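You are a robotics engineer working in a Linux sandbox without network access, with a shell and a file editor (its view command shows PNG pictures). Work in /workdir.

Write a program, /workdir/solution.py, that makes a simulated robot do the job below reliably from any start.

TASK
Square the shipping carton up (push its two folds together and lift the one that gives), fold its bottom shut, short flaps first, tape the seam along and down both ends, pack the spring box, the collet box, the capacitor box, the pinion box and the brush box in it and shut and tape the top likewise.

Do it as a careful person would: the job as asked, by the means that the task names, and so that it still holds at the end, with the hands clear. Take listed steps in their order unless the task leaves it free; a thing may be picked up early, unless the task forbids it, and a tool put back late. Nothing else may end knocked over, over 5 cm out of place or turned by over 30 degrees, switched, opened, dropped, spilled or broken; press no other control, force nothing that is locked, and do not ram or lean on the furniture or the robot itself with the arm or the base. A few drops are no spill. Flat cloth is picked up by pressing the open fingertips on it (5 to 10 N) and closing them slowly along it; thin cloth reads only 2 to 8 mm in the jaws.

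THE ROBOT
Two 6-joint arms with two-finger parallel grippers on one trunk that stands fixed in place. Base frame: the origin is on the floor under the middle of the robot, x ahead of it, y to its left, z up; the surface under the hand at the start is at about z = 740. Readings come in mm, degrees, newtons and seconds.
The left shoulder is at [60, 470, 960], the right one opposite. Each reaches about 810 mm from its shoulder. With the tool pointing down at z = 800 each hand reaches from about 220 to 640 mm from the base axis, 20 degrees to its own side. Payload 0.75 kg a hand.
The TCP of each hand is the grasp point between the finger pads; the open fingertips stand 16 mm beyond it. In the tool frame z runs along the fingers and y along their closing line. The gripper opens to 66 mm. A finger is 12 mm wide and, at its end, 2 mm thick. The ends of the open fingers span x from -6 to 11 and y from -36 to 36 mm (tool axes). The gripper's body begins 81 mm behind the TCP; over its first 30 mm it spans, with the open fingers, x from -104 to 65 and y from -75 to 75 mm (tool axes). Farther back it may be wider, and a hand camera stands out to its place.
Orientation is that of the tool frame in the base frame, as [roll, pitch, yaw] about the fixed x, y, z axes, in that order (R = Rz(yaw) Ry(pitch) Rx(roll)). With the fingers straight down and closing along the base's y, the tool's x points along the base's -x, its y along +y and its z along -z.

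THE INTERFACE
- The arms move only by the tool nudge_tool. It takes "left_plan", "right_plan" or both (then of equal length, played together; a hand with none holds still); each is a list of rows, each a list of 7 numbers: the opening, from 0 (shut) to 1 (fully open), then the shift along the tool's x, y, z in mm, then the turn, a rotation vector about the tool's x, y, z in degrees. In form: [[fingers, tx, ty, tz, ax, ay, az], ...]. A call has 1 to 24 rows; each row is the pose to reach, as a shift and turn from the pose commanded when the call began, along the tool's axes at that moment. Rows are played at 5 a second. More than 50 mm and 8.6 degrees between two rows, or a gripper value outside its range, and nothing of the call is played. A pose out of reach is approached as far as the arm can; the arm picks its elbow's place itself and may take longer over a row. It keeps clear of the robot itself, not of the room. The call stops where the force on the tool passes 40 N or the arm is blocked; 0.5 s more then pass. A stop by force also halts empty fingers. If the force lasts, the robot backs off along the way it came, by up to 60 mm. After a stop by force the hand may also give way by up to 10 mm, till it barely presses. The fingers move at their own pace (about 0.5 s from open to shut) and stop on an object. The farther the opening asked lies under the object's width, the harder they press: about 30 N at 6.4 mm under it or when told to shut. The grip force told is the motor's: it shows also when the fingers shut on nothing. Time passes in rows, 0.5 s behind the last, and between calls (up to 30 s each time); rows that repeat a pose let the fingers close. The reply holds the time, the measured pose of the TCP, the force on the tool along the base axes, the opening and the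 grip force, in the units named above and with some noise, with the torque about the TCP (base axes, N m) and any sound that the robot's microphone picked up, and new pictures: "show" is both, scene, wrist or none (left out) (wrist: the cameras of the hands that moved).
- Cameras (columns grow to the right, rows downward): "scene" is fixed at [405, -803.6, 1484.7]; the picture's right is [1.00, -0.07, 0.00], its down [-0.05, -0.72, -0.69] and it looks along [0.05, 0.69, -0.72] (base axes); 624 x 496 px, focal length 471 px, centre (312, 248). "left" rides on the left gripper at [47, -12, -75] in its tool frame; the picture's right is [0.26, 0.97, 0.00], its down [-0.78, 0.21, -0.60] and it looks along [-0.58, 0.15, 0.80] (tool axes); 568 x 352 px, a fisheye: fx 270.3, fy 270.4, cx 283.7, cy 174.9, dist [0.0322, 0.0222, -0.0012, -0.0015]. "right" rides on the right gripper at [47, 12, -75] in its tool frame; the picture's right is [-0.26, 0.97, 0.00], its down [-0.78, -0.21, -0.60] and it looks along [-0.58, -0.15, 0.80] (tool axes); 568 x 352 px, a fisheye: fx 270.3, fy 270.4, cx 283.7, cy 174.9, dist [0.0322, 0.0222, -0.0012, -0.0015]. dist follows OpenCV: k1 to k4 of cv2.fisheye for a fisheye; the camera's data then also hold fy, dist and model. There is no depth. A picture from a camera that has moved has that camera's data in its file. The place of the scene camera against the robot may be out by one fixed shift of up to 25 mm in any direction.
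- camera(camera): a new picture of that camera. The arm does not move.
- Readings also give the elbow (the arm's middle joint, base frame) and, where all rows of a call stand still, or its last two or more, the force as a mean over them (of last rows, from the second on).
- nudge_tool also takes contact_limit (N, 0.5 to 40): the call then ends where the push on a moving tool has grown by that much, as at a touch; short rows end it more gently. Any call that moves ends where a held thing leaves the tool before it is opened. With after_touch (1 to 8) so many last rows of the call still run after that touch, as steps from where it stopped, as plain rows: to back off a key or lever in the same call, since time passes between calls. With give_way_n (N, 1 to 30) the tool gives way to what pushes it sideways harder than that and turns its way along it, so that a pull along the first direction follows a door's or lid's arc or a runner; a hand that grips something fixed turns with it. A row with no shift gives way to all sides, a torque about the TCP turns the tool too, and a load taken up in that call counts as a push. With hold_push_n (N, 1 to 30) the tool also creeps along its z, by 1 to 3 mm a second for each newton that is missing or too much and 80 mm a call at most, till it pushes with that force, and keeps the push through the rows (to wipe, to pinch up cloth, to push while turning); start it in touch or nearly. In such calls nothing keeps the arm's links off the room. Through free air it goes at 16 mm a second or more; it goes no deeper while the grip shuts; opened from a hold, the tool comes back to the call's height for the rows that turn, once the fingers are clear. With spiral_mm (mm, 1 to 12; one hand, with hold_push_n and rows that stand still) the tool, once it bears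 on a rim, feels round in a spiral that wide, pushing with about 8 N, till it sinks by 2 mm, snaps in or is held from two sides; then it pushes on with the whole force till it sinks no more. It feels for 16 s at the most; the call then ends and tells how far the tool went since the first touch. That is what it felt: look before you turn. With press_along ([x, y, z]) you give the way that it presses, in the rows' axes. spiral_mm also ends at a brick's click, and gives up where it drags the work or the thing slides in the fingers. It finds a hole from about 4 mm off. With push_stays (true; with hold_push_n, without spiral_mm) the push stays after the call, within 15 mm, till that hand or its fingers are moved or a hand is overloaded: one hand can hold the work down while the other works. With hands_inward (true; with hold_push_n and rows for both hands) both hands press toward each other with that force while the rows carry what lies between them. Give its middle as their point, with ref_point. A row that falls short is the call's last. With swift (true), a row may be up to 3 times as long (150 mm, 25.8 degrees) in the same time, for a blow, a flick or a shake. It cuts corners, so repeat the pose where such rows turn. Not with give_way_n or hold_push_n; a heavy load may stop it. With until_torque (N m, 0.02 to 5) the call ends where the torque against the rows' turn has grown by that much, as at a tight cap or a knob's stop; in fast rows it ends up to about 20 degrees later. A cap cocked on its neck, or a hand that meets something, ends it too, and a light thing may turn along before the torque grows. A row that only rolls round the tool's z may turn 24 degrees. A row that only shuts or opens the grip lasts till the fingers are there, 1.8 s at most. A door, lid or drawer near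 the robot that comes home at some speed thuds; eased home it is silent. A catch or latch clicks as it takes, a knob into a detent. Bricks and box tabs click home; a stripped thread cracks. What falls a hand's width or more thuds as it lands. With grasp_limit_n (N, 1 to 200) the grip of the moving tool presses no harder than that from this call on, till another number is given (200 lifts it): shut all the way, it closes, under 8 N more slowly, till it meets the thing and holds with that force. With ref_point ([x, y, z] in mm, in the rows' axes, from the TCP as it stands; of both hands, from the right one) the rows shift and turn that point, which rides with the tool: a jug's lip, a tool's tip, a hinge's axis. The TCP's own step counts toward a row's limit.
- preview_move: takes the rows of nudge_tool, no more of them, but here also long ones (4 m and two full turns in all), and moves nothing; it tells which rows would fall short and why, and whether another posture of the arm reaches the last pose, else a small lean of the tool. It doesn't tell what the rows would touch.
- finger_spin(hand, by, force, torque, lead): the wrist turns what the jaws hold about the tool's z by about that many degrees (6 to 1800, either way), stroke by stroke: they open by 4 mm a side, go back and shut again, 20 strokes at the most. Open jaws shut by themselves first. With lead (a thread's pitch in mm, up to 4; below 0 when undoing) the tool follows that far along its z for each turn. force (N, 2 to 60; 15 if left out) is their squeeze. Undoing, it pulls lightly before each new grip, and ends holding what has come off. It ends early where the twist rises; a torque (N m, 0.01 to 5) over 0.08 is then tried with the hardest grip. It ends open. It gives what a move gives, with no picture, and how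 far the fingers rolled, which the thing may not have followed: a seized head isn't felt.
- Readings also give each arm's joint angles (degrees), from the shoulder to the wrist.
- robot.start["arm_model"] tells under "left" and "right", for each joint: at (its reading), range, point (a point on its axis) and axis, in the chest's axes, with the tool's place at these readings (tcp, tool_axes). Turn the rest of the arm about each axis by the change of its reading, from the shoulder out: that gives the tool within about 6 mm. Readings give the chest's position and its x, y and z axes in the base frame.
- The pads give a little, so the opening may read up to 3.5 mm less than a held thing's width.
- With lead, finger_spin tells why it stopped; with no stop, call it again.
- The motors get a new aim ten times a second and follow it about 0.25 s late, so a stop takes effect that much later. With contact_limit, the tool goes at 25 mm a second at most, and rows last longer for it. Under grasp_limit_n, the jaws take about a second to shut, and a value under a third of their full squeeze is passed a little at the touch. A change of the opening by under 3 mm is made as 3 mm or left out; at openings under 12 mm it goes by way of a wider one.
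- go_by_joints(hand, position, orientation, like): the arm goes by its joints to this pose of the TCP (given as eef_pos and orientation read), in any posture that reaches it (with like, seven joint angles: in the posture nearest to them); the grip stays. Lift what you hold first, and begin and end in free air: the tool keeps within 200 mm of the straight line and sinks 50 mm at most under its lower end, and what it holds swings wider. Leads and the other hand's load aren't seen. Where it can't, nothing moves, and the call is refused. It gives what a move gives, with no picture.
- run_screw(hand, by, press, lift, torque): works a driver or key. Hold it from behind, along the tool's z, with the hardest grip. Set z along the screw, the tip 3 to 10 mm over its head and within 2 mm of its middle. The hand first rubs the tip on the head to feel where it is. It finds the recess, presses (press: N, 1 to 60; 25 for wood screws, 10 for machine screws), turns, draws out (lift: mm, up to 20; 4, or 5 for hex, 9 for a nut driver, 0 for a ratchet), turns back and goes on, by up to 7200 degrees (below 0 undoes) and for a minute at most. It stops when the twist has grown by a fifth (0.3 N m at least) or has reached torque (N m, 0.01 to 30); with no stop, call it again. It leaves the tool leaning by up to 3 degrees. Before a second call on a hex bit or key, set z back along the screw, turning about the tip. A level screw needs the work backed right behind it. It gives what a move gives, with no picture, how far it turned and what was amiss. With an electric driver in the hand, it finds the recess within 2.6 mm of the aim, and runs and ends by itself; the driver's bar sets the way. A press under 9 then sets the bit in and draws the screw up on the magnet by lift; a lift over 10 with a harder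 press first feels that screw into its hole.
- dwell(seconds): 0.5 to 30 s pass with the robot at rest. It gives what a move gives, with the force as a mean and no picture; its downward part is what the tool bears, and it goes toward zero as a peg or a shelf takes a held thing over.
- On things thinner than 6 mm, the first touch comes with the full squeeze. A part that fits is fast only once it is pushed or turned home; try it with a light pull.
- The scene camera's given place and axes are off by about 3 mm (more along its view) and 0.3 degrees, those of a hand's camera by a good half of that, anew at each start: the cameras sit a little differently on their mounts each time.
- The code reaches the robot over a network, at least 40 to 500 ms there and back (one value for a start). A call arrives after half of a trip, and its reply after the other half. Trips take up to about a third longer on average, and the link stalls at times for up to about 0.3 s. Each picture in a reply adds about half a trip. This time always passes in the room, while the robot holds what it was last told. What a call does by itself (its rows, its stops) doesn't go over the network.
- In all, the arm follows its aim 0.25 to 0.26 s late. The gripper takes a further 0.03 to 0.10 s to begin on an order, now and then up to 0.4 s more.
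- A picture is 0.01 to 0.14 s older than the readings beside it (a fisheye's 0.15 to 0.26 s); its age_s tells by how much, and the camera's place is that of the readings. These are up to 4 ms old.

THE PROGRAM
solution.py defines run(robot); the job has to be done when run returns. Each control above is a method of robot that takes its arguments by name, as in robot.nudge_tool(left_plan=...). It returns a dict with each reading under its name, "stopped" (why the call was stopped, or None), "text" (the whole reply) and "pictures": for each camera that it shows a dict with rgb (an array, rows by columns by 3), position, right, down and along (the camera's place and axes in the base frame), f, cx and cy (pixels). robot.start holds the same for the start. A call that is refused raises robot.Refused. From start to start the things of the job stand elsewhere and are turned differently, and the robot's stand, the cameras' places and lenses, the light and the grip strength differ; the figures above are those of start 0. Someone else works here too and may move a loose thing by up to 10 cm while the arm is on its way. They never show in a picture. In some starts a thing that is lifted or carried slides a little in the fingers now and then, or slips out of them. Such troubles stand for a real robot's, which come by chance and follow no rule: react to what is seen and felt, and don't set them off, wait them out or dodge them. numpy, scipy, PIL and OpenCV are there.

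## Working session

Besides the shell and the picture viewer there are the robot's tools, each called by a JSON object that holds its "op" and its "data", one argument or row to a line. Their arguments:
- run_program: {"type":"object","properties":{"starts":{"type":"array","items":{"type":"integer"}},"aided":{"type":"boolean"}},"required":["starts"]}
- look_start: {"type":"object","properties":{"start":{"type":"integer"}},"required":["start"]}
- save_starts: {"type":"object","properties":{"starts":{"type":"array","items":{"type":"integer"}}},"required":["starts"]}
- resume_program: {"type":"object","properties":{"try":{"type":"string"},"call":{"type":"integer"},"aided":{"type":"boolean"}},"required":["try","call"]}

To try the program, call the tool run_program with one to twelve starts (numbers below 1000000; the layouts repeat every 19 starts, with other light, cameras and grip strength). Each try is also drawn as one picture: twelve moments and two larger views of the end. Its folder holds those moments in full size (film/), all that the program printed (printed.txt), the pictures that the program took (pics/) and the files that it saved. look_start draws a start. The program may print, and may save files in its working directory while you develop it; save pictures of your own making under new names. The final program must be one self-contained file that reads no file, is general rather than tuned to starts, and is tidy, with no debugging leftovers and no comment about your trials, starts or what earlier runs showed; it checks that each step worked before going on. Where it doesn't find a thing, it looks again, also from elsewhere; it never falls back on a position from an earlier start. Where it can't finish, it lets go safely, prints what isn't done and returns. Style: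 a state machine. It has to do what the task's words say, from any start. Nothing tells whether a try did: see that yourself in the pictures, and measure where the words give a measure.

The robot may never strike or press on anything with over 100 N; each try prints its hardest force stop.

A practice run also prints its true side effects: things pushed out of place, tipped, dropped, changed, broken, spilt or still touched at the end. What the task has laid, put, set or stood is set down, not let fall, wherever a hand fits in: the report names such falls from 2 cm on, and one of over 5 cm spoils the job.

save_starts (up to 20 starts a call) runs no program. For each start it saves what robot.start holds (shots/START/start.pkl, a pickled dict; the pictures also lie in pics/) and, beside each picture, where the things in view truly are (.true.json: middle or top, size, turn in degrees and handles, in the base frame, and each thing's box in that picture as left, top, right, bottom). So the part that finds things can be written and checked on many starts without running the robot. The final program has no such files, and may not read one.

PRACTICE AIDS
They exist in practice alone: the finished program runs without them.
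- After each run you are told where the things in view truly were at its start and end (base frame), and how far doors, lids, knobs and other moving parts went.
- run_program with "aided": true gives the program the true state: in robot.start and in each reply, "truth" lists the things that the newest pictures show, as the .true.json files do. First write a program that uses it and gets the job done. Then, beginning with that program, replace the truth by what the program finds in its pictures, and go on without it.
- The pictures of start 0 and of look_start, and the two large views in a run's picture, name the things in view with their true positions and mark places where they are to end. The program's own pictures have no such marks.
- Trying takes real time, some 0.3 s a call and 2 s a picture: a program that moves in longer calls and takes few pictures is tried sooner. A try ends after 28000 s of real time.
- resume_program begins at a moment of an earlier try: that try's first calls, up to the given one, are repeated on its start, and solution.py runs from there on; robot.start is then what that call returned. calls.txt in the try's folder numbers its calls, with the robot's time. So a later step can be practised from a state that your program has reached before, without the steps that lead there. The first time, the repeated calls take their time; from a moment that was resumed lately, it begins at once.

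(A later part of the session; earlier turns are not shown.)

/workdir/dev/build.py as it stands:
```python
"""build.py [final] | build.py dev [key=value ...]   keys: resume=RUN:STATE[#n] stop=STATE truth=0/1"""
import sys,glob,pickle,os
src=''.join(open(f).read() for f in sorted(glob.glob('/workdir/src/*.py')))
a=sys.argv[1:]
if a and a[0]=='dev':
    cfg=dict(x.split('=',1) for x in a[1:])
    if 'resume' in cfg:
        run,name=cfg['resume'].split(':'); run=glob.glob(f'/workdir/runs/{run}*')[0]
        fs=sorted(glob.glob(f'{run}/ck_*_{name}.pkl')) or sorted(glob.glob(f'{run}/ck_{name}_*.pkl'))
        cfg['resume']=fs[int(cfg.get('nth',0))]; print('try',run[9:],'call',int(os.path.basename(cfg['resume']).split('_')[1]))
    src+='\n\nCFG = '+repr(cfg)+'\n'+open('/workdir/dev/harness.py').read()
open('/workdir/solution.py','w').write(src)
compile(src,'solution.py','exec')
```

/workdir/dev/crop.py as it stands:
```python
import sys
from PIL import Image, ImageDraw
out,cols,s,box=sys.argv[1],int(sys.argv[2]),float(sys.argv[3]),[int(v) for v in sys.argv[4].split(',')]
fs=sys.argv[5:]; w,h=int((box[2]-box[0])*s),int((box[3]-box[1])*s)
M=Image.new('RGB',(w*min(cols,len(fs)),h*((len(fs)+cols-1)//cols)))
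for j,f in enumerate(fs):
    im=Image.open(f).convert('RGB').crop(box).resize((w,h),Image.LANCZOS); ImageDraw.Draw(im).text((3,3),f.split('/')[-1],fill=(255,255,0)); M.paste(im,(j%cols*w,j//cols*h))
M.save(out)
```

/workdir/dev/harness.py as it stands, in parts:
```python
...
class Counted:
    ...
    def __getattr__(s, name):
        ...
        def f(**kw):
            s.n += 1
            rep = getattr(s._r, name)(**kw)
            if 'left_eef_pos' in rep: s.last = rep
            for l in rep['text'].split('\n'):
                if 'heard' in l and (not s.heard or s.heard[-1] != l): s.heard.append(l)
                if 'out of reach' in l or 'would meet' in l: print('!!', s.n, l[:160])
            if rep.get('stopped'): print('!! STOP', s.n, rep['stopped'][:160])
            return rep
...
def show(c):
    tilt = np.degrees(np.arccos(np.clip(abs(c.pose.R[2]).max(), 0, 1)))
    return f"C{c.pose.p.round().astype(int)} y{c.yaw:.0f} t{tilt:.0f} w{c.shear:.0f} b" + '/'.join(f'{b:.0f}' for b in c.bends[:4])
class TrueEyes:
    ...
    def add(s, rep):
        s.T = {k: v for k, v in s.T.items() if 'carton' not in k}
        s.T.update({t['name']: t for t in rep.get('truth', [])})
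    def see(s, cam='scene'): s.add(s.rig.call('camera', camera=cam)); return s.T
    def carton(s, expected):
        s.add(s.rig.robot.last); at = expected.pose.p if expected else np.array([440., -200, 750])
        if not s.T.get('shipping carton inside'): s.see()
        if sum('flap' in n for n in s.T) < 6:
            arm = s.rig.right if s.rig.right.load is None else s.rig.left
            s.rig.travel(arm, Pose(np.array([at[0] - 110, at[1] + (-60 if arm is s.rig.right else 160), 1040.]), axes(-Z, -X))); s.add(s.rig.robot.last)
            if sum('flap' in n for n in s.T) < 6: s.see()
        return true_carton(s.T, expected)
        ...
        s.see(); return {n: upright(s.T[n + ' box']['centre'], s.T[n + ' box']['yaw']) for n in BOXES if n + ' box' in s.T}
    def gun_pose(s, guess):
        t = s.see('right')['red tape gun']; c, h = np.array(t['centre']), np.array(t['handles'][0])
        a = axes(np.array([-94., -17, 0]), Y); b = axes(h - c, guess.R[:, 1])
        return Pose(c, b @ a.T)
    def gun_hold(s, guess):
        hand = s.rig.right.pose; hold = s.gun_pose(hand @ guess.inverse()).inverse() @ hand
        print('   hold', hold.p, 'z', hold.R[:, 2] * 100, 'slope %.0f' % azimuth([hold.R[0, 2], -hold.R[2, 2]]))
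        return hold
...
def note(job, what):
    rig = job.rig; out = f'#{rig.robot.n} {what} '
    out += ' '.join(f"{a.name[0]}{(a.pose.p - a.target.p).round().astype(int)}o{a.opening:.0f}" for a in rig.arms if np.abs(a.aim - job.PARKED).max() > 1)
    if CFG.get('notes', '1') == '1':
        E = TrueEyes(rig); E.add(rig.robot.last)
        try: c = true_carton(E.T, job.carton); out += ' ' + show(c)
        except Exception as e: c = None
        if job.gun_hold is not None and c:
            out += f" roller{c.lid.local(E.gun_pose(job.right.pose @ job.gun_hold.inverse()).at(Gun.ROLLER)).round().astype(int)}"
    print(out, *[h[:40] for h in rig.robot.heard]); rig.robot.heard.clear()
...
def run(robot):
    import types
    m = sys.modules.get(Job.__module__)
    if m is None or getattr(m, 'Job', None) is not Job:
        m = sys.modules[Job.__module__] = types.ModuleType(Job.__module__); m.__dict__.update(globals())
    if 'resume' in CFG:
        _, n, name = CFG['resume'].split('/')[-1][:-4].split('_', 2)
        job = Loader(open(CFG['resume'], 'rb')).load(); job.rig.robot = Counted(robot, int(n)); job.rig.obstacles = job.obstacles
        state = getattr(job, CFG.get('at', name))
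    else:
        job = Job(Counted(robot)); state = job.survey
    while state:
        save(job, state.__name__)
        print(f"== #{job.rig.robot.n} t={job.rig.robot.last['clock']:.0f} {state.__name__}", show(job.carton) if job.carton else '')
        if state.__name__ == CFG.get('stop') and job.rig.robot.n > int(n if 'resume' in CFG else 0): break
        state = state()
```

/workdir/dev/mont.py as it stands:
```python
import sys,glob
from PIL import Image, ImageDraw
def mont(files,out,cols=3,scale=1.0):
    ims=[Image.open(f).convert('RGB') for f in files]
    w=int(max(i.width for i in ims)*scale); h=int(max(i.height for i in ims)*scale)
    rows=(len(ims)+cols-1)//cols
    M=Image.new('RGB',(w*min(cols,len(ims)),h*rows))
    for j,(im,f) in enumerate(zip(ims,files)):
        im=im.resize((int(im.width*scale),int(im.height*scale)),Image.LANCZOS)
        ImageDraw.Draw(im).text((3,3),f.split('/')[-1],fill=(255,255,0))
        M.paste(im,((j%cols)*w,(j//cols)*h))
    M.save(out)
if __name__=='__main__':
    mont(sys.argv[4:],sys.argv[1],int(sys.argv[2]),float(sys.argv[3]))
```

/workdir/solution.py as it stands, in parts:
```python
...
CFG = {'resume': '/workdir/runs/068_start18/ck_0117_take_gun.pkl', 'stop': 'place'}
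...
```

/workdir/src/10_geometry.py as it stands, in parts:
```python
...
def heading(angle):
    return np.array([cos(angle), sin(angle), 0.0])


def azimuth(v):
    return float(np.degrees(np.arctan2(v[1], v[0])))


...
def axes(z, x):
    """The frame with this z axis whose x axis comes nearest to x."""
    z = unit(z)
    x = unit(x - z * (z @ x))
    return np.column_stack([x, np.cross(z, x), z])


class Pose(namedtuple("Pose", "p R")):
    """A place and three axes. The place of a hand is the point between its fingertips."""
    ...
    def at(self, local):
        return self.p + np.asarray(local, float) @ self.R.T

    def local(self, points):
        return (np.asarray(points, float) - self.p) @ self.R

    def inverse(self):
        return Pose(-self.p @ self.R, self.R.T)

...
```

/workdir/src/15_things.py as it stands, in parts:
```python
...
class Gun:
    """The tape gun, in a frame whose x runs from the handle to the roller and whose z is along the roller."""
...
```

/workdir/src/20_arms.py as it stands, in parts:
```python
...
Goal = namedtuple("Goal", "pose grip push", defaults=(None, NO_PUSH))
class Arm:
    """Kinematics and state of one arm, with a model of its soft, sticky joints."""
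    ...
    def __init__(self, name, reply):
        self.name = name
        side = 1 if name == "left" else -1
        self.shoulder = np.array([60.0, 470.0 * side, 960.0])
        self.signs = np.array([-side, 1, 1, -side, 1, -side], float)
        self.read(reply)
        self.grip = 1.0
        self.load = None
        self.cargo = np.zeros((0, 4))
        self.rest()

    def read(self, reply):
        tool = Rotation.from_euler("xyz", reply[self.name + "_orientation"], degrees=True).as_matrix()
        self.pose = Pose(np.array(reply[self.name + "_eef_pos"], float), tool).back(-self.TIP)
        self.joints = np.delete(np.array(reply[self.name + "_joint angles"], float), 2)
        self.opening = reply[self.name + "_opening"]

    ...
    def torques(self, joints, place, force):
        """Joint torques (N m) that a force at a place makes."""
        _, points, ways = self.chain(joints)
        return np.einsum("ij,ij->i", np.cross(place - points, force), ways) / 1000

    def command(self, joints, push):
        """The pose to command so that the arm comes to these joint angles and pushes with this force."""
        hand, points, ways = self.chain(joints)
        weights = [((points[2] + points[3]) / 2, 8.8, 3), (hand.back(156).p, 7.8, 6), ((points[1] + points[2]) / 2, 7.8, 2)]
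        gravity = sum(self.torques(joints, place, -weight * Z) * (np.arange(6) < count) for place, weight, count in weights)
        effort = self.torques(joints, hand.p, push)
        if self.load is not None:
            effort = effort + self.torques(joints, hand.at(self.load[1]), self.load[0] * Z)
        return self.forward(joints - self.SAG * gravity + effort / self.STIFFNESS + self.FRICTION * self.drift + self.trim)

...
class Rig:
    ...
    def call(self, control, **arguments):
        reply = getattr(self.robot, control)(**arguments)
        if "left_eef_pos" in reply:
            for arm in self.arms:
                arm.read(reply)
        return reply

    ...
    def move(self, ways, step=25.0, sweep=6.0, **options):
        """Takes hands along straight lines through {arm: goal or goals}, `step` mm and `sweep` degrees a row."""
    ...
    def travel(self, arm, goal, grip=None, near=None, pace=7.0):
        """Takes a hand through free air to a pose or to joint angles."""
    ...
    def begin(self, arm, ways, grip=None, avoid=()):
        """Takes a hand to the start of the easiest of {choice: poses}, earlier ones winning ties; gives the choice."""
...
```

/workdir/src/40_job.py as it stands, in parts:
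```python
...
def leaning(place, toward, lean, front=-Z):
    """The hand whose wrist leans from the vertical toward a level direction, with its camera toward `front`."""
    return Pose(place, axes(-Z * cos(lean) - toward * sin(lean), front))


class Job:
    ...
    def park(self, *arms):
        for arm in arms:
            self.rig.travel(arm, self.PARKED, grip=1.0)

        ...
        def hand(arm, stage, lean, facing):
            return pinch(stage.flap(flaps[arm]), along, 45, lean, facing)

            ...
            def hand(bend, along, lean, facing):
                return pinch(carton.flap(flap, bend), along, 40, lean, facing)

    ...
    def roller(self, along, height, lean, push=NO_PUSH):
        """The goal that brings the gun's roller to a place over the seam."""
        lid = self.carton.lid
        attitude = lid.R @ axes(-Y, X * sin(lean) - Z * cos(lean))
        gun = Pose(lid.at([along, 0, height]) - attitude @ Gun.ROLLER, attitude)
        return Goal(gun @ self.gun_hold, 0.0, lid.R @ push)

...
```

View /workdir/view/a.png

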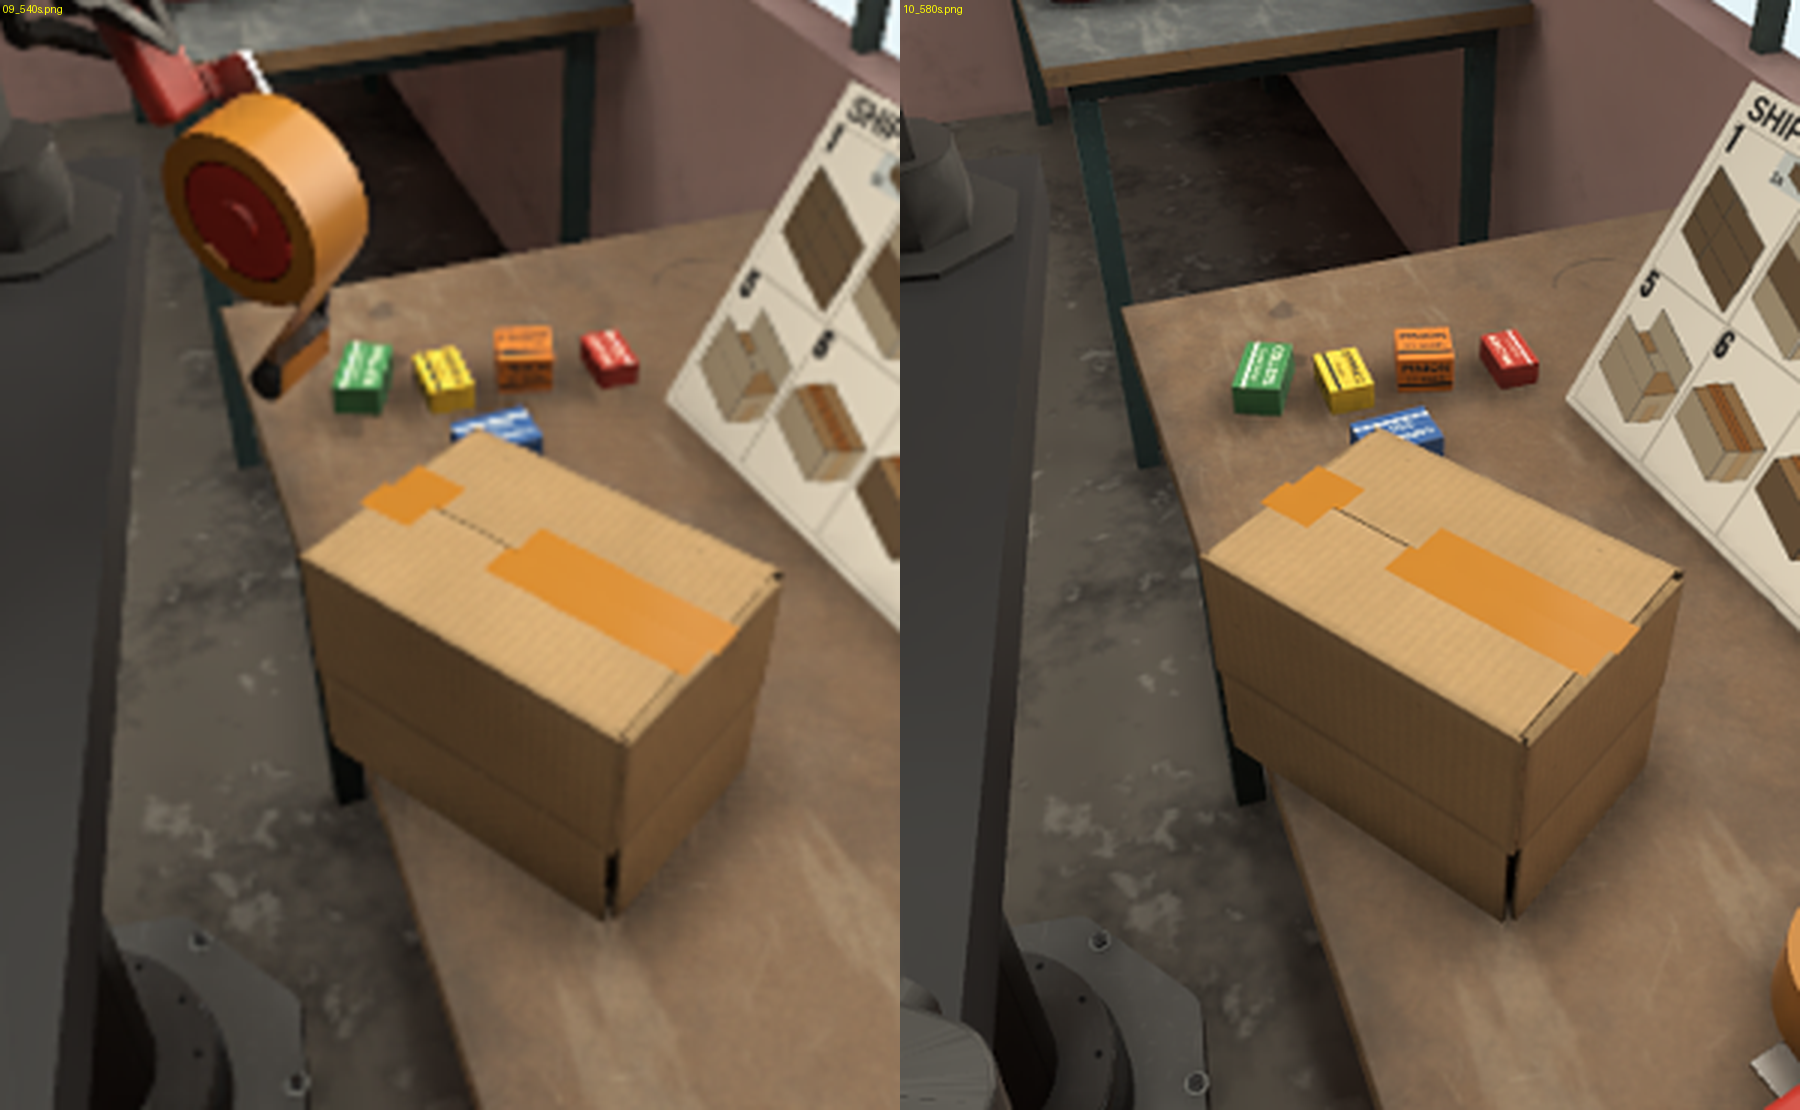

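```bash
cd /workdir && sed -n '/^def run/,$p' runs/041_start18/solution.py | head -70; cat runs/041_start18/printed.txt | cut -c1-220 | head -50; ls runs/042* runs/043* runs/044* -d;  python dev/crop.py view/a.png 3 2.0 200,130,500,420 $(ls runs/041_start18/pics/*scene.png | sed -n '2p;4p;6p;9p;13p;17p')
```

```text
def run(robot):
    b=Bot(robot,('039_start18',276))
    W,U,L=standing(b); H=174.5
    P=lambda u,l,h: W+u*U+l*L+(H+h)*Z
    relp=np.array([-215,35,-5.]); relR=framex([0.865,0,-0.5],[-1,0,0])
    def T(u,h,lam=30,F=(0,0,0)):
        A=gunR(-U,lam); p=P(u,0,h)+A@relp; return p,A@relR
    def show():
        b.look(); t=b.truth['red tape gun']; p,R=b.pose('right'); r=p-R@relR.T@relp-P(0,0,0)
        print('#',b.ncall,'roller',np.array([r@U,r@L,r[2]]),'F',push(b,'right'),{k:v for k,v in t.items() if k not in('box','size','name')},b.truth['shipping carton']['centre'])
    b.go(quiet=True,right=([470,-330,1150],None))
    p,R=T(160,70); b.go(ang=6,step=20,right=[(p-150*L,R),(p,R)]); show()
    for u,h in ((155,20),(150,-25),(135,-25),(125,-25),(118,-25),(118,-10),(118,10),(112,22),(95,22),(70,22),(40,22)):
        b.go(quiet=True,step=6,right=T(u,h)); show()
#278 t=378.3 r at [ 505.   -89.  1165.8] d=[  1.1   0.4 -22.4] r=[-1.7  2.4 -0.1] F=[-15.2 -13.3 -15.9] op=21.9 stops so far: 1, the hardest at 40 N
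# 279 roller [152.4  -6.1  44.8] F [-0.7 -0.6  3.5] {'centre': [553.0, -102.0, 1109.0], 'yaw': -5.0, 'tilt': 88, 'foot_top_z': [943.0, 1275.0], 'handles': [[496.0, -98.0, 1185.0]]} [419.0, -170.0, 864.0]
# 281 roller [148.7  -8.7 -17. ] F [-3.7 -2.6 12.4] {'centre': [551.0, -103.0, 1047.0], 'yaw': -7.0, 'tilt': 87, 'foot_top_z': [880.0, 1213.0], 'handles': [[495.0, -97.0, 1124.0]]} [419.0, -170.0, 864.0]
# 283 roller [142.7 -10.5 -60.6] F [-3.6 -2.3 12.8] {'centre': [545.0, -105.0, 1003.0], 'yaw': -7.0, 'tilt': 87, 'foot_top_z': [837.0, 1170.0], 'handles': [[490.0, -99.0, 1080.0]]} [419.0, -170.0, 864.0]
# 285 roller [140.2 -15.9 -54.7] F [-8.1 -3.5 11.7] {'centre': [539.0, -110.0, 1009.0], 'yaw': -7.0, 'tilt': 87, 'foot_top_z': [842.0, 1175.0], 'handles': [[481.0, -104.0, 1084.0]]} [419.0, -171.0, 864.0]
# 287 roller [136.4 -18.6 -50.6] F [-10.1  -3.8  10.4] {'centre': [534.0, -113.0, 1012.0], 'yaw': -7.0, 'tilt': 88, 'foot_top_z': [846.0, 1178.0], 'handles': [[474.0, -107.0, 1086.0]]} [417.0, -173.0, 865.0]
# 289 roller [132.1 -20.7 -49.5] F [-10.6  -3.4  10.3] {'centre': [530.0, -115.0, 1014.0], 'yaw': -7.0, 'tilt': 88, 'foot_top_z': [848.0, 1179.0], 'handles': [[469.0, -108.0, 1087.0]]} [415.0, -173.0, 866.0]
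# 291 roller [125.9 -25.3 -43.2] F [-10.4  -3.4  11.3] {'centre': [526.0, -117.0, 1021.0], 'yaw': -9.0, 'tilt': 87, 'foot_top_z': [856.0, 1187.0], 'handles': [[466.0, -110.0, 1094.0]]} [414.0, -175.0, 865.0]
# 293 roller [119.5 -18.8 -20.9] F [-6.3 -2.1  8.7] {'centre': [520.0, -111.0, 1043.0], 'yaw': -8.0, 'tilt': 87, 'foot_top_z': [878.0, 1209.0], 'handles': [[460.0, -105.0, 1117.0]]} [416.0, -174.0, 864.0]
# 295 roller [118.3 -20.8 -12.5] F [-9.  -3.8 11.8] {'centre': [519.0, -112.0, 1052.0], 'yaw': -9.0, 'tilt': 87, 'foot_top_z': [886.0, 1217.0], 'handles': [[458.0, -105.0, 1125.0]]} [415.0, -174.0, 865.0]
# 297 roller [108.3 -16.5   0.7] F [-7.8 -2.2  8.3] {'centre': [504.0, -107.0, 1067.0], 'yaw': -6.0, 'tilt': 88, 'foot_top_z': [903.0, 1231.0], 'handles': [[440.0, -101.0, 1137.0]]} [416.0, -174.0, 864.0]
# 299 roller [73.6 -5.6  7.4] F [-2.6 -0.9  4.6] {'centre': [473.0, -101.0, 1072.0], 'yaw': -5.0, 'tilt': 88, 'foot_top_z': [908.0, 1236.0], 'handles': [[409.0, -97.0, 1143.0]]} [416.0, -174.0, 864.0]
# 301 roller [43.5 -6.   7.9] F [-2.4 -0.7  4.6] {'centre': [442.0, -101.0, 1072.0], 'yaw': -5.0, 'tilt': 88, 'foot_top_z': [908.0, 1236.0], 'handles': [[378.0, -96.0, 1143.0]]} [416.0, -174.0, 864.0]
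runs/042_start18
runs/043_start18
runs/044_start18
```

View /workdir/view/a.png

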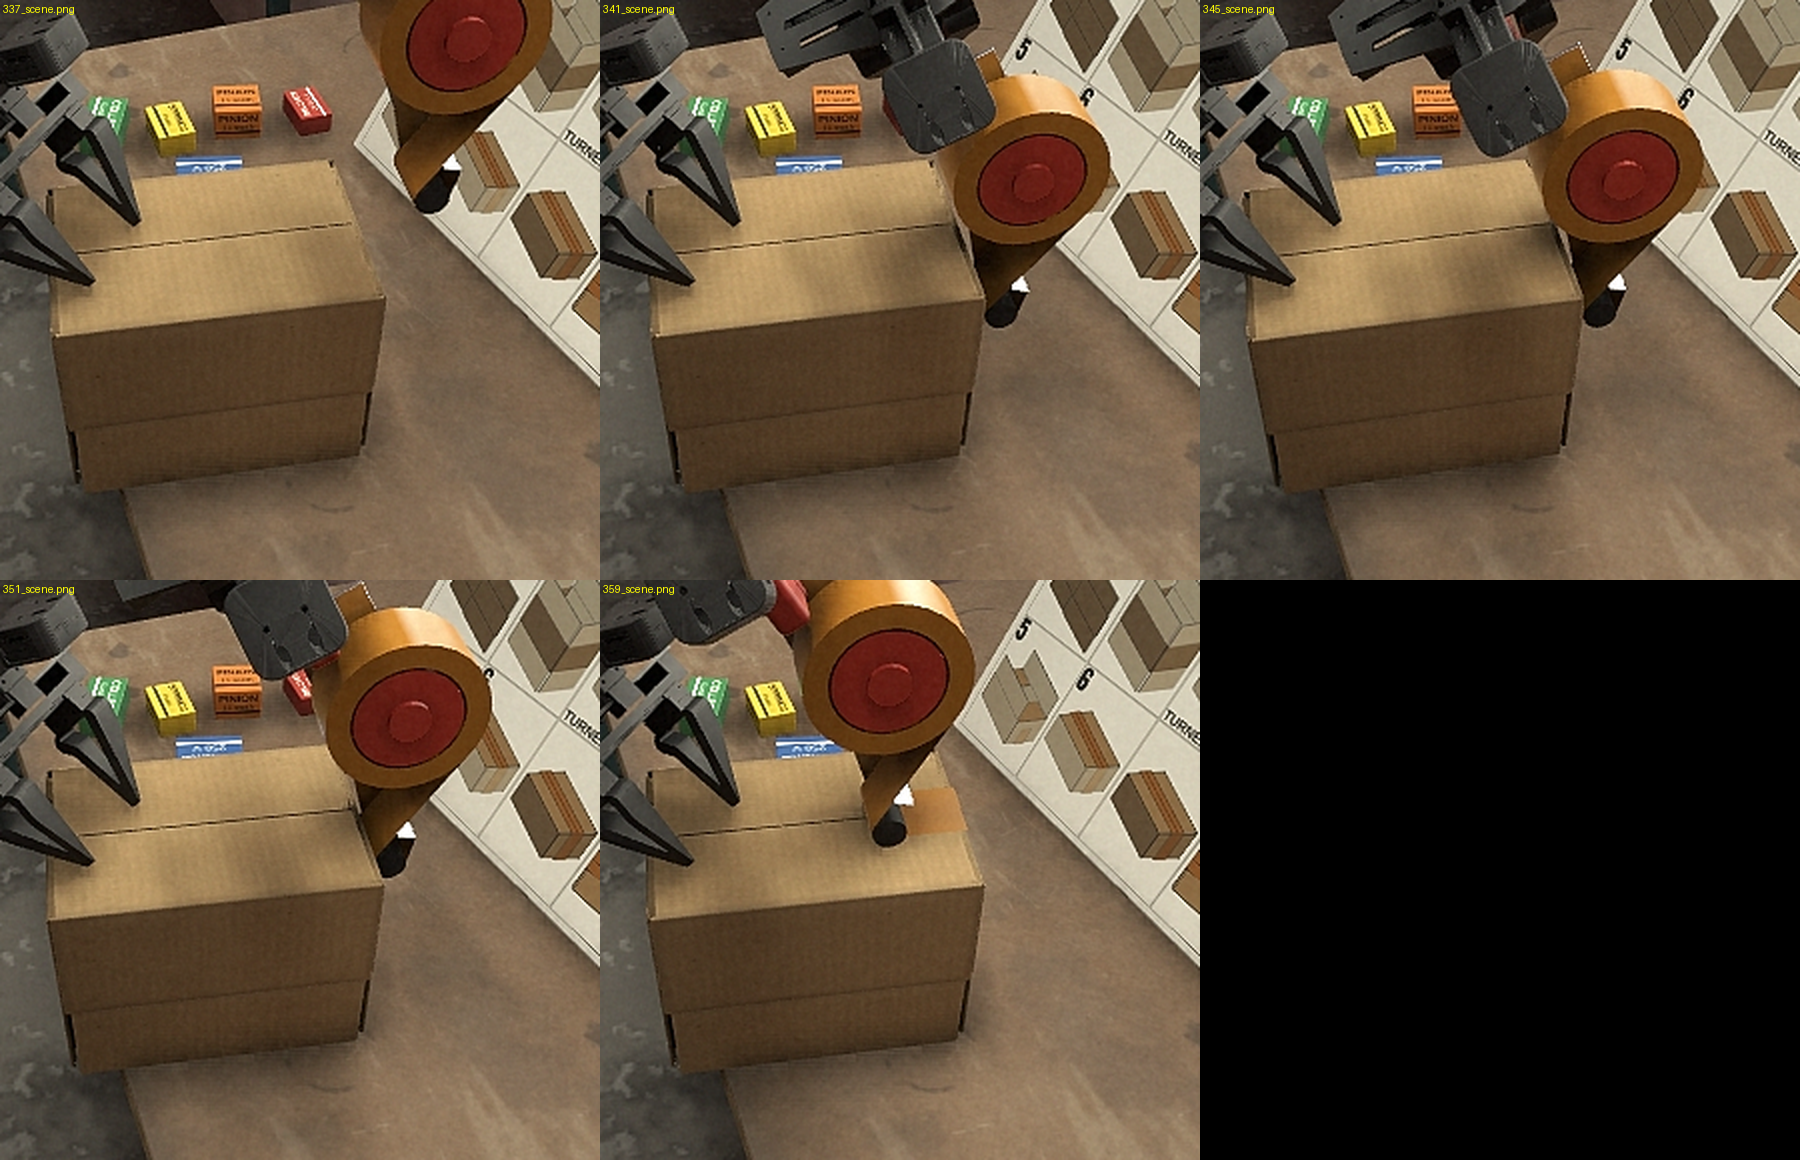

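```bash
cd /workdir && python - <<'E'
s=open('dev/build.py').read()
s=s.replace("+open('/workdir/dev/harness.py').read()","+open('/workdir/dev/harness.py').read()\n    if cfg.get('at','').startswith('exp'): src+='\\n'+open('/workdir/dev/exp.py').read()")
open('dev/build.py','w').write(s)
s=open('dev/harness.py').read()
s=s.replace("""        state = getattr(job, CFG.get('at', name))
""","""        if CFG.get('at', '').startswith('exp'): return globals()[CFG['at']](job)
        state = getattr(job, CFG.get('at', name))
""")
s=s.replace("""    def gun_pose(s, guess):
        t = s.see('right')['red tape gun'];""","""    def gun_pose(s, guess):
        s.T.pop('red tape gun', None); s.add(s.rig.robot.last)
        if 'red tape gun' not in s.T: s.see('right')
        t = s.T['red tape gun'];""")
s=s.replace("if 'heard' in l and (not s.heard or s.heard[-1] != l): s.heard.append(l)","if 'heard' in l: s.heard.append(l.replace('heard: ', ''))")
open('dev/harness.py','w').write(s)
E
cat > dev/exp.py <<'E'
def exp(self):
    rig, left, right, lid = self.rig, self.left, self.right, self.carton.lid
    end, radius = 114, 12
    approach = [self.roller(end + 45, 70, 8), self.roller(end + 35, -55, 8)]
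    rig.begin(right, {0: [g.pose for g in approach] + [self.roller(-126, -55, 52).pose]})
    self.gun_hold = self.eyes.gun_hold(self.gun_hold)
    press = leaning(lid.at([-60, 0, 0]), lid.R @ heading(150), 45)
    rig.begin(left, {0: [press + 95 * Z, press]}, 1.0)
    rig.move({left: [press + 55 * Z, Goal(press + 35 * Z, push=-7 * Z), Goal(press, push=-22 * Z)]}, step=8)
    rig.move({right: approach}, step=15)
    self.note("down")
    for f, lean in ((4, 8), (7, 8), (10, 8)):
        for z in (-55, -40, -25, -10):
            rig.move({right: self.roller(126, z, lean, -f * X)}, step=5)
            self.note((f, z))
        rig.move({right: [self.roller(150, -10, 8), self.roller(150, -55, 8)]}, step=10)
        self.note('off')
        rig.call('camera', camera='scene')
E
python dev/build.py dev resume=069:tape at=exp
```

```text
try runs/069_start18 call 128
```

{"op": "resume_program", "data": {
  "try": "runs/069_start18",
  "call": 128,
  "aided": true
}}

```text
start 18: the program ran to its end; ended at 520 s after 26 calls; force stops 0; side effects: sp carton back bottom is still touched; sp carton front bottom is still touched; sp gun is still touched; picture: runs/070_start18/film.png
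truly, at the start (base frame, mm): shipping carton middle [463.0, -45.0, 742.0], turned -90.0 degrees; spring box middle [440.0, 269.0, 753.0], turned -82.0 degrees; shipping carton inside top [421.0, -45.0, 818.0], turned -90.0 degrees; collet box middle [370.0, 283.0, 755.0], turned -106.0 degrees; capacitor box middle [462.0, 148.0, 756.0], turned -169.0 degrees; pinion box middle [515.0, 281.0, 758.0], turned -7.0 degrees; brush box middle [593.0, 277.0, 752.0], turned 98.0 degrees; shipping carton front bottom flap middle [377.0, -44.0, 742.0], turned to 0.0 degrees (shut 90.0, open 0.0); shipping carton back bottom flap middle [376.0, -194.0, 751.0], turned to 0.0 degrees (shut 90.0, open 0.0); shipping carton left bottom flap middle [381.0, -9.0, 748.0], turned to 0.0 degrees (shut 90.0, open 0.0); shipping carton right bottom flap middle [380.0, -229.0, 744.0], turned to -0.0 degrees (shut 90.0, open 0.0); shipping carton left wall middle [463.0, -10.0, 748.0], turned to 2.0 degrees (shut 90.0, open 0.0); shipping carton back wall middle [462.0, -195.0, 751.0], turned to 178.0 degrees (shut 90.0, open 0.0); shipping carton right wall middle [462.0, -230.0, 744.0], turned to 2.0 degrees (shut 90.0, open 0.0); shipping carton front top flap middle [550.0, -45.0, 742.0], turned to 0.0 degrees (shut 90.0, open 0.0); shipping carton left top flap middle [546.0, -10.0, 748.0], turned to 0.0 degrees (shut 90.0, open 0.0)
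truly, at the end (base frame, mm): shipping carton middle [386.0, -188.0, 864.0], turned -48.0 degrees; spring box middle [440.0, 269.0, 753.0], turned -82.0 degrees; shipping carton inside top [443.0, -137.0, 906.0], turned -48.0 degrees; collet box middle [370.0, 283.0, 755.0], turned -106.0 degrees; capacitor box middle [470.0, 166.0, 756.0], turned -168.0 degrees; pinion box middle [515.0, 281.0, 758.0], turned -7.0 degrees; brush box middle [593.0, 277.0, 752.0], turned 98.0 degrees; shipping carton left bottom flap middle [394.0, -85.0, 908.0], turned to 90.0 degrees (shut 90.0, open 0.0); shipping carton front bottom flap middle [414.0, -163.0, 912.0], turned to 90.3 degrees (shut 90.0, open 0.0); shipping carton back bottom flap middle [475.0, -114.0, 913.0], turned to 88.8 degrees (shut 90.0, open 0.0); red tape gun middle [570.0, -274.0, 1008.0], turned -36.0 degrees; shipping carton back wall middle [503.0, -89.0, 864.0], turned to 92.0 degrees (shut 90.0, open 0.0); shipping carton right bottom flap middle [495.0, -192.0, 908.0], turned to 90.1 degrees (shut 90.0, open 0.0); shipping carton left top flap middle [369.0, -55.0, 781.0], turned to -1.0 degrees (shut 90.0, open 0.0); shipping carton front top flap middle [387.0, -188.0, 778.0], turned to 0.9 degrees (shut 90.0, open 0.0); shipping carton right wall middle [520.0, -221.0, 864.0], turned to 88.0 degrees (shut 90.0, open 0.0)
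truly, parts that move: shipping carton front bottom flap turns from 90 (shut) to 0 (open) degrees: 0 at the start, 0 to 90.3 on the way, 90.3 at the end; shipping carton back bottom flap turns from 90 (shut) to 0 (open) degrees: 0 at the start, 0 to 88.8 on the way, 88.8 at the end; shipping carton left bottom flap turns from 90 (shut) to 0 (open) degrees: 0 at the start, 0 to 90 on the way, 90 at the end; shipping carton right bottom flap turns from 90 (shut) to 0 (open) degrees: -0 at the start, -0 to 90.1 on the way, 90.1 at the end; shipping carton left wall turns from 90 (shut) to 0 (open) degrees: 2 at the start, 2 to 88 on the way, 88 at the end; shipping carton back wall turns from 90 (shut) to 0 (open) degrees: 178 at the start, 92 to 178 on the way, 92 at the end; shipping carton right wall turns from 90 (shut) to 0 (open) degrees: 2 at the start, 2 to 88 on the way, 88 at the end; shipping carton front top flap turns from 90 (shut) to 0 (open) degrees: 0 at the start, 0 to 1.1 on the way, 0.9 at the end
   hold [-52.2 -17.4 -13.3] z [ 84.5   2.1 -53.5] slope 32
#136 down l[-9 -3  9]o66 r[ 2 -1  1]o22 C[ 444 -138  864] y-48 t0 w88 b90/89/90/90 roller[152   3 -55]
#137 (4, -55) l[-9 -3  9]o66 r[ 0  3 -1]o22 C[ 444 -138  864] y-48 t0 w88 b90/89/90/90 roller[126   2 -56]
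#138 (4, -40) l[-9 -3  9]o66 r[-1  2 -3]o22 C[ 444 -138  864] y-48 t0 w88 b90/89/90/90 roller[126  -2 -44]
#139 (4, -25) l[-9 -3  9]o66 r[-2  2  0]o22 C[ 444 -138  864] y-48 t0 w88 b90/89/90/90 roller[128   0 -26]
#140 (4, -10) l[-9 -3  9]o66 r[-3  2  4]o22 C[ 444 -138  864] y-48 t0 w88 b90/89/90/90 roller[127  -1  -7]
#141 off l[-9 -3  9]o66 r[ 2 -2  3]o22 C[ 444 -138  864] y-48 t0 w88 b90/89/90/90 roller[155   2 -52]
#143 (7, -55) l[-9 -3  9]o66 r[-2  7  0]o22 C[ 444 -139  864] y-48 t0 w88 b90/89/90/90 roller[128   3 -56]
#144 (7, -40) l[-9 -3  9]o66 r[-4  7 -1]o22 C[ 444 -139  864] y-48 t0 w88 b90/89/90/90 roller[127   1 -41]
#145 (7, -25) l[-9 -3  9]o66 r[-5  7  2]o22 C[ 444 -139  864] y-48 t0 w88 b90/89/90/90 roller[128  -1 -24]
#146 (7, -10) l[-9 -3  9]o66 r[-6  8  4]o22 C[ 444 -139  864] y-48 t0 w88 b90/89/90/90 roller[125   0  -6]
#147 off l[-9 -3  9]o66 r[ 1 -1  3]o22 C[ 444 -139  864] y-48 t0 w88 b90/89/90/90 roller[155   4 -54]
#149 (10, -55) l[-9 -3  9]o66 r[-7 15  0]o22 C[ 444 -139  864] y-48 t0 w88 b90/89/90/90 roller[128   2 -57]
#150 (10, -40) l[-9 -3  9]o66 r[-9 15 -3]o23 C[ 444 -139  864] y-48 t0 w88 b90/89/90/90 roller[128   6 -44]
#151 (10, -25) l[-9 -3  9]o66 r[-10  15  -1]o23 C[ 444 -139  864] y-48 t0 w88 b90/89/90/90 roller[127   5 -27] rip, rip
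#152 (10, -10) l[-9 -3  9]o66 r[-11  16   1]o23 C[ 444 -139  864] y-48 t0 w88 b90/89/90/90 roller[127   6 -11] rip
#153 off l[-9 -3  9]o66 r[ 1 -1  6]o22 C[ 444 -139  864] y-48 t0 w88 b90/89/90/90 roller[157   5 -52] snap
```

```bash
cd /workdir && python dev/crop.py view/a.png 2 3.0 200,100,500,420 $(ls runs/070_start18/pics/*scene.png | tail -2)
```

```text
(no output)
```

View /workdir/view/a.png

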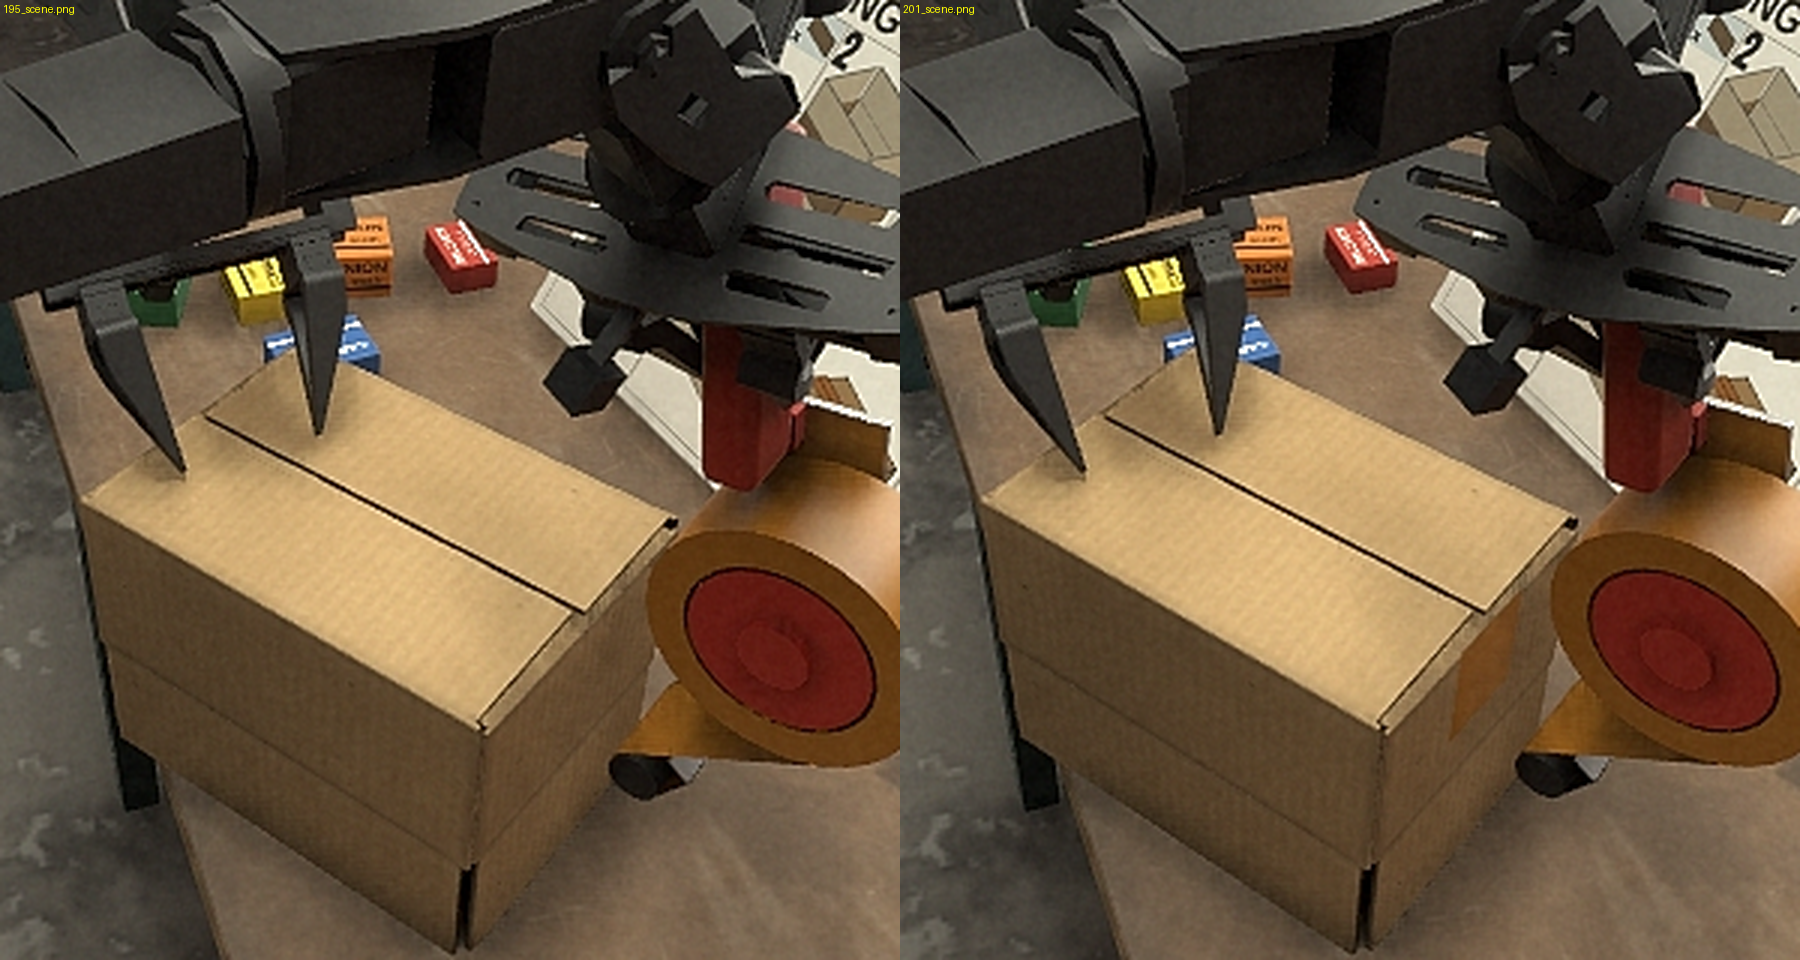

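```bash
cd /workdir && python - <<'E'
s=open('src/20_arms.py').read()
s=s.replace("        self.load = None\n","        self.load, self.contact = None, np.zeros(3)\n")
s=s.replace("effort = self.torques(joints, hand.p, push)","effort = self.torques(joints, hand.at(self.contact), push)")
open('src/20_arms.py','w').write(s)
s=open('dev/harness.py').read()
s=s.replace("""job.rig.obstacles = job.obstacles
""","""job.rig.obstacles = job.obstacles
        for a in job.rig.arms: a.__dict__ = {**Arm(a.name, robot.start).__dict__, **a.__dict__}
""")
s=s.replace("""o{a.opening:.0f}" for a in rig.arms if np.abs(a.aim - job.PARKED).max() > 1)""","""o{a.opening:.0f}" for a in rig.arms if np.abs(a.aim - job.PARKED).max() > 1 and a.name[0] in CFG.get('arms', 'lr'))""")
s=s.replace("out += ' ' + show(c)","out += ' ' + show(c) * (show(c) != getattr(job, 'shown', '')); job.shown = show(c)")
s=s.replace("""            out += f" roller{c.lid.local(E.gun_pose(job.right.pose @ job.gun_hold.inverse()).at(Gun.ROLLER)).round().astype(int)}\"""","""            g = c.lid.inverse() @ E.gun_pose(job.right.pose @ job.gun_hold.inverse())
            out += f" roller{g.at(Gun.ROLLER).round().astype(int)} lean{azimuth([-g.R[2, 0], g.R[0, 0]]):.0f}\"""")
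open('dev/harness.py','w').write(s)
E
cat > dev/exp.py <<'E'
def exp(self):
    rig, left, right, lid = self.rig, self.left, self.right, self.carton.lid
    end, radius = 114, 12
    approach = [self.roller(end + 45, 70, 8), self.roller(end + 35, -55, 8)]
    rig.begin(right, {0: [g.pose for g in approach] + [self.roller(-126, -55, 52).pose]})
    self.gun_hold = self.eyes.gun_hold(self.gun_hold)
    right.contact = self.gun_hold.local(Gun.ROLLER)
    press = leaning(lid.at([-60, 0, 0]), lid.R @ heading(150), 45)
    rig.begin(left, {0: [press + 95 * Z, press]}, 1.0)
    rig.move({left: [press + 55 * Z, Goal(press + 35 * Z, push=-7 * Z), Goal(press, push=-22 * Z)]}, step=8)
    rig.move({right: approach}, step=15)
    self.note("down")
    def go(x, z, lean, fx, fz):
        rig.move({right: self.roller(x, z, lean, np.array([fx, 0, fz], float))}, step=5, sweep=2); self.note((x, z, lean, fx, fz))
    for a in ((126, -55, 8, -9, 0), (126, -30, 8, -9, 0), (126, -5, 8, -9, 0), (122, 9, 10, -5, -5), (105, 12, 12, -2, -9), (60, 12, 15, -2, -9), (20, 12, 18, -2, -9)): go(*a)
    aside = leaning(lid.at([-10, 58, 0]), lid.R @ heading(135), 45)
    rig.move({left: [Goal(press + 25 * Z), Goal(aside + 25 * Z, 0.0), Goal(aside, push=-16 * Z)]}, step=12)
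    for a in ((-20, 12, 25, -2, -9), (-60, 12, 32, -2, -9), (-100, 12, 40, -2, -9), (-125, 12, 48, -2, -9), (-134, 0, 54, 0, -2), (-126, -8, 56, 9, 0), (-126, -30, 58, 9, -2), (-126, -55, 60, 9, -2),
              (-150, -55, 55, 0, 0), (-180, -20, 45, 0, 0), (-200, 60, 30, 0, 0)): go(*a)
    rig.move({left: aside + 100 * Z}); self.park(left)
    rig.travel(left, Pose(lid.at([-260, 30, 110]), axes(lid.R @ [0.35, 0, -1], -lid.R[:, 0])))
    rig.call('camera', camera='scene'); rig.call('camera', camera='left')
E
python dev/build.py dev resume=069:tape at=exp arms=r
```

```text
try runs/069_start18 call 128
```

{"op": "resume_program", "data": {
  "try": "runs/069_start18",
  "call": 128,
  "aided": true
}}

```text
start 18: the program ran to its end; ended at 567 s after 34 calls; force stops 0; side effects: sp gun is still touched; picture: runs/071_start18/film.png
truly, at the start (base frame, mm): shipping carton middle [463.0, -45.0, 742.0], turned -90.0 degrees; spring box middle [440.0, 269.0, 753.0], turned -82.0 degrees; shipping carton inside top [421.0, -45.0, 818.0], turned -90.0 degrees; collet box middle [370.0, 283.0, 755.0], turned -106.0 degrees; capacitor box middle [462.0, 148.0, 756.0], turned -169.0 degrees; pinion box middle [515.0, 281.0, 758.0], turned -7.0 degrees; brush box middle [593.0, 277.0, 752.0], turned 98.0 degrees; shipping carton front bottom flap middle [377.0, -44.0, 742.0], turned to 0.0 degrees (shut 90.0, open 0.0); shipping carton back bottom flap middle [376.0, -194.0, 751.0], turned to 0.0 degrees (shut 90.0, open 0.0); shipping carton left bottom flap middle [381.0, -9.0, 748.0], turned to 0.0 degrees (shut 90.0, open 0.0); shipping carton right bottom flap middle [380.0, -229.0, 744.0], turned to -0.0 degrees (shut 90.0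, open 0.0); shipping carton left wall middle [463.0, -10.0, 748.0], turned to 2.0 degrees (shut 90.0, open 0.0); shipping carton back wall middle [462.0, -195.0, 751.0], turned to 178.0 degrees (shut 90.0, open 0.0); shipping carton right wall middle [462.0, -230.0, 744.0], turned to 2.0 degrees (shut 90.0, open 0.0); shipping carton front top flap middle [550.0, -45.0, 742.0], turned to 0.0 degrees (shut 90.0, open 0.0); shipping carton left top flap middle [546.0, -10.0, 748.0], turned to 0.0 degrees (shut 90.0, open 0.0)
truly, at the end (base frame, mm): shipping carton middle [390.0, -188.0, 864.0], turned -47.0 degrees; spring box middle [440.0, 269.0, 753.0], turned -82.0 degrees; shipping carton inside top [445.0, -136.0, 906.0], turned -47.0 degrees; collet box middle [370.0, 283.0, 755.0], turned -106.0 degrees; capacitor box middle [470.0, 166.0, 756.0], turned -168.0 degrees; pinion box middle [515.0, 281.0, 758.0], turned -7.0 degrees; brush box middle [593.0, 277.0, 752.0], turned 98.0 degrees; red tape gun middle [298.0, 23.0, 1118.0], turned -38.0 degrees; shipping carton left bottom flap middle [396.0, -85.0, 908.0], turned to 90.0 degrees (shut 90.0, open 0.0); shipping carton left wall middle [370.0, -56.0, 864.0], turned to 87.8 degrees (shut 90.0, open 0.0); shipping carton back bottom flap middle [477.0, -113.0, 912.0], turned to 90.3 degrees (shut 90.0, open 0.0); shipping carton front bottom flap middle [417.0, -162.0, 912.0], turned to 90.1 degrees (shut 90.0, open 0.0); shipping carton left top flap middle [370.0, -56.0, 782.0], turned to -1.0 degrees (shut 90.0, open 0.0); shipping carton back wall middle [505.0, -87.0, 864.0], turned to 92.2 degrees (shut 90.0, open 0.0); shipping carton right bottom flap middle [499.0, -190.0, 908.0], turned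 to 90.0 degrees (shut 90.0, open 0.0); shipping carton back top flap middle [504.0, -87.0, 778.0], turned to 1.4 degrees (shut 90.0, open 0.0)
truly, parts that move: shipping carton front bottom flap turns from 90 (shut) to 0 (open) degrees: 0 at the start, 0 to 90.3 on the way, 90.1 at the end; shipping carton back bottom flap turns from 90 (shut) to 0 (open) degrees: 0 at the start, 0 to 90.3 on the way, 90.3 at the end; shipping carton left bottom flap turns from 90 (shut) to 0 (open) degrees: 0 at the start, 0 to 90 on the way, 90 at the end; shipping carton right bottom flap turns from 90 (shut) to 0 (open) degrees: -0 at the start, -0 to 90.2 on the way, 90 at the end; shipping carton left wall turns from 90 (shut) to 0 (open) degrees: 2 at the start, 2 to 88 on the way, 87.8 at the end; shipping carton back wall turns from 90 (shut) to 0 (open) degrees: 178 at the start, 92 to 178 on the way, 92.2 at the end; shipping carton right wall turns from 90 (shut) to 0 (open) degrees: 2 at the start, 2 to 88 on the way, 87.8 at the end; shipping carton front top flap turns from 90 (shut) to 0 (open) degrees: 0 at the start, -0.3 to 1.1 on the way, 0.2 at the end
   hold [-51.9 -16.9 -13.6] z [ 85.    1.1 -52.6] slope 32
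#136 down r[ 2 -1 -1]o22 C[ 445 -138  864] y-48 t0 w88 b90/88/90/90 roller[152   0 -56] lean7
#137 (126, -55, 8, -9, 0) r[-7  8 -3]o23 C[ 445 -138  864] y-48 t0 w88 b90/89/90/90 roller[128   0 -60] lean11
#138 (126, -30, 8, -9, 0) r[-7  9 -4]o23  roller[125  -1 -35] lean10 rip
#139 (126, -5, 8, -9, 0) r[-8  9  3]o23 C[ 444 -138  864] y-48 t0 w88 b90/89/90/90 roller[127   1  -4] lean11 rip
#140 (122, 9, 10, -5, -5) r[-8  9 -5]o23 C[ 445 -138  864] y-48 t0 w88 b90/89/90/90 roller[122  -2   3] lean13 rip
#141 (105, 12, 12, -2, -9) r[  2  -4 -16]o23  roller[126  -9  -4] lean16
#142 (60, 12, 15, -2, -9) r[-5  3 -1]o24  roller[ 77 -13  12] lean21 rip, rip
#143 (20, 12, 18, -2, -9) r[-4  1 -1]o24 C[ 445 -137  864] y-48 t0 w88 b90/89/90/90 roller[ 36 -14  12] lean23
#145 (-20, 12, 25, -2, -9) r[-4  1 -2]o23 C[ 446 -137  864] y-48 t0 w88 b90/89/90/90 roller[ -5 -15  12] lean30 snap
#146 (-60, 12, 32, -2, -9) r[-7  2 -4]o23 C[ 446 -137  864] y-48 t0 w88 b90/90/90/90 roller[-46 -15  11] lean37
#147 (-100, 12, 40, -2, -9) r[-7  2 -5]o23 C[ 446 -138  864] y-48 t0 w88 b90/90/90/90 roller[-88 -13  11] lean45
#148 (-125, 12, 48, -2, -9) r[-11   6 -12]o22  roller[-146   -9  -17] lean43 rip
#149 (-134, 0, 54, 0, -2) r[ 1 -1  3]o22  roller[-136    9  -13] lean50
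#150 (-126, -8, 56, 9, 0) r[ 5 -6 13]o23 C[ 447 -139  864] y-47 t0 w88 b90/90/90/90 roller[-125    1  -15] lean51 rip
#151 (-126, -30, 58, 9, -2) r[ 9 -7 12]o24 C[ 447 -141  864] y-47 t0 w88 b90/90/90/90 roller[-127   -2  -41] lean51 rip, rip
#152 (-126, -55, 60, 9, -2) r[ 9 -6  6]o24 C[ 448 -141  864] y-47 t0 w88 b90/90/90/90 roller[-125   -3  -72] lean54
#153 (-150, -55, 55, 0, 0) r[2 1 4]o23  roller[-161   10  -74] lean48
#154 (-180, -20, 45, 0, 0) r[1 1 5]o23  roller[-197   19  -37] lean38
#155 (-200, 60, 30, 0, 0) r[ 0  1 -2]o23  roller[-227   40   45] lean22 snap
```

```bash
cd /workdir && python dev/mont.py view/a.png 2 1.5 $(ls runs/071_start18/pics/*.png | tail -2)
```

```text
(no output)
```

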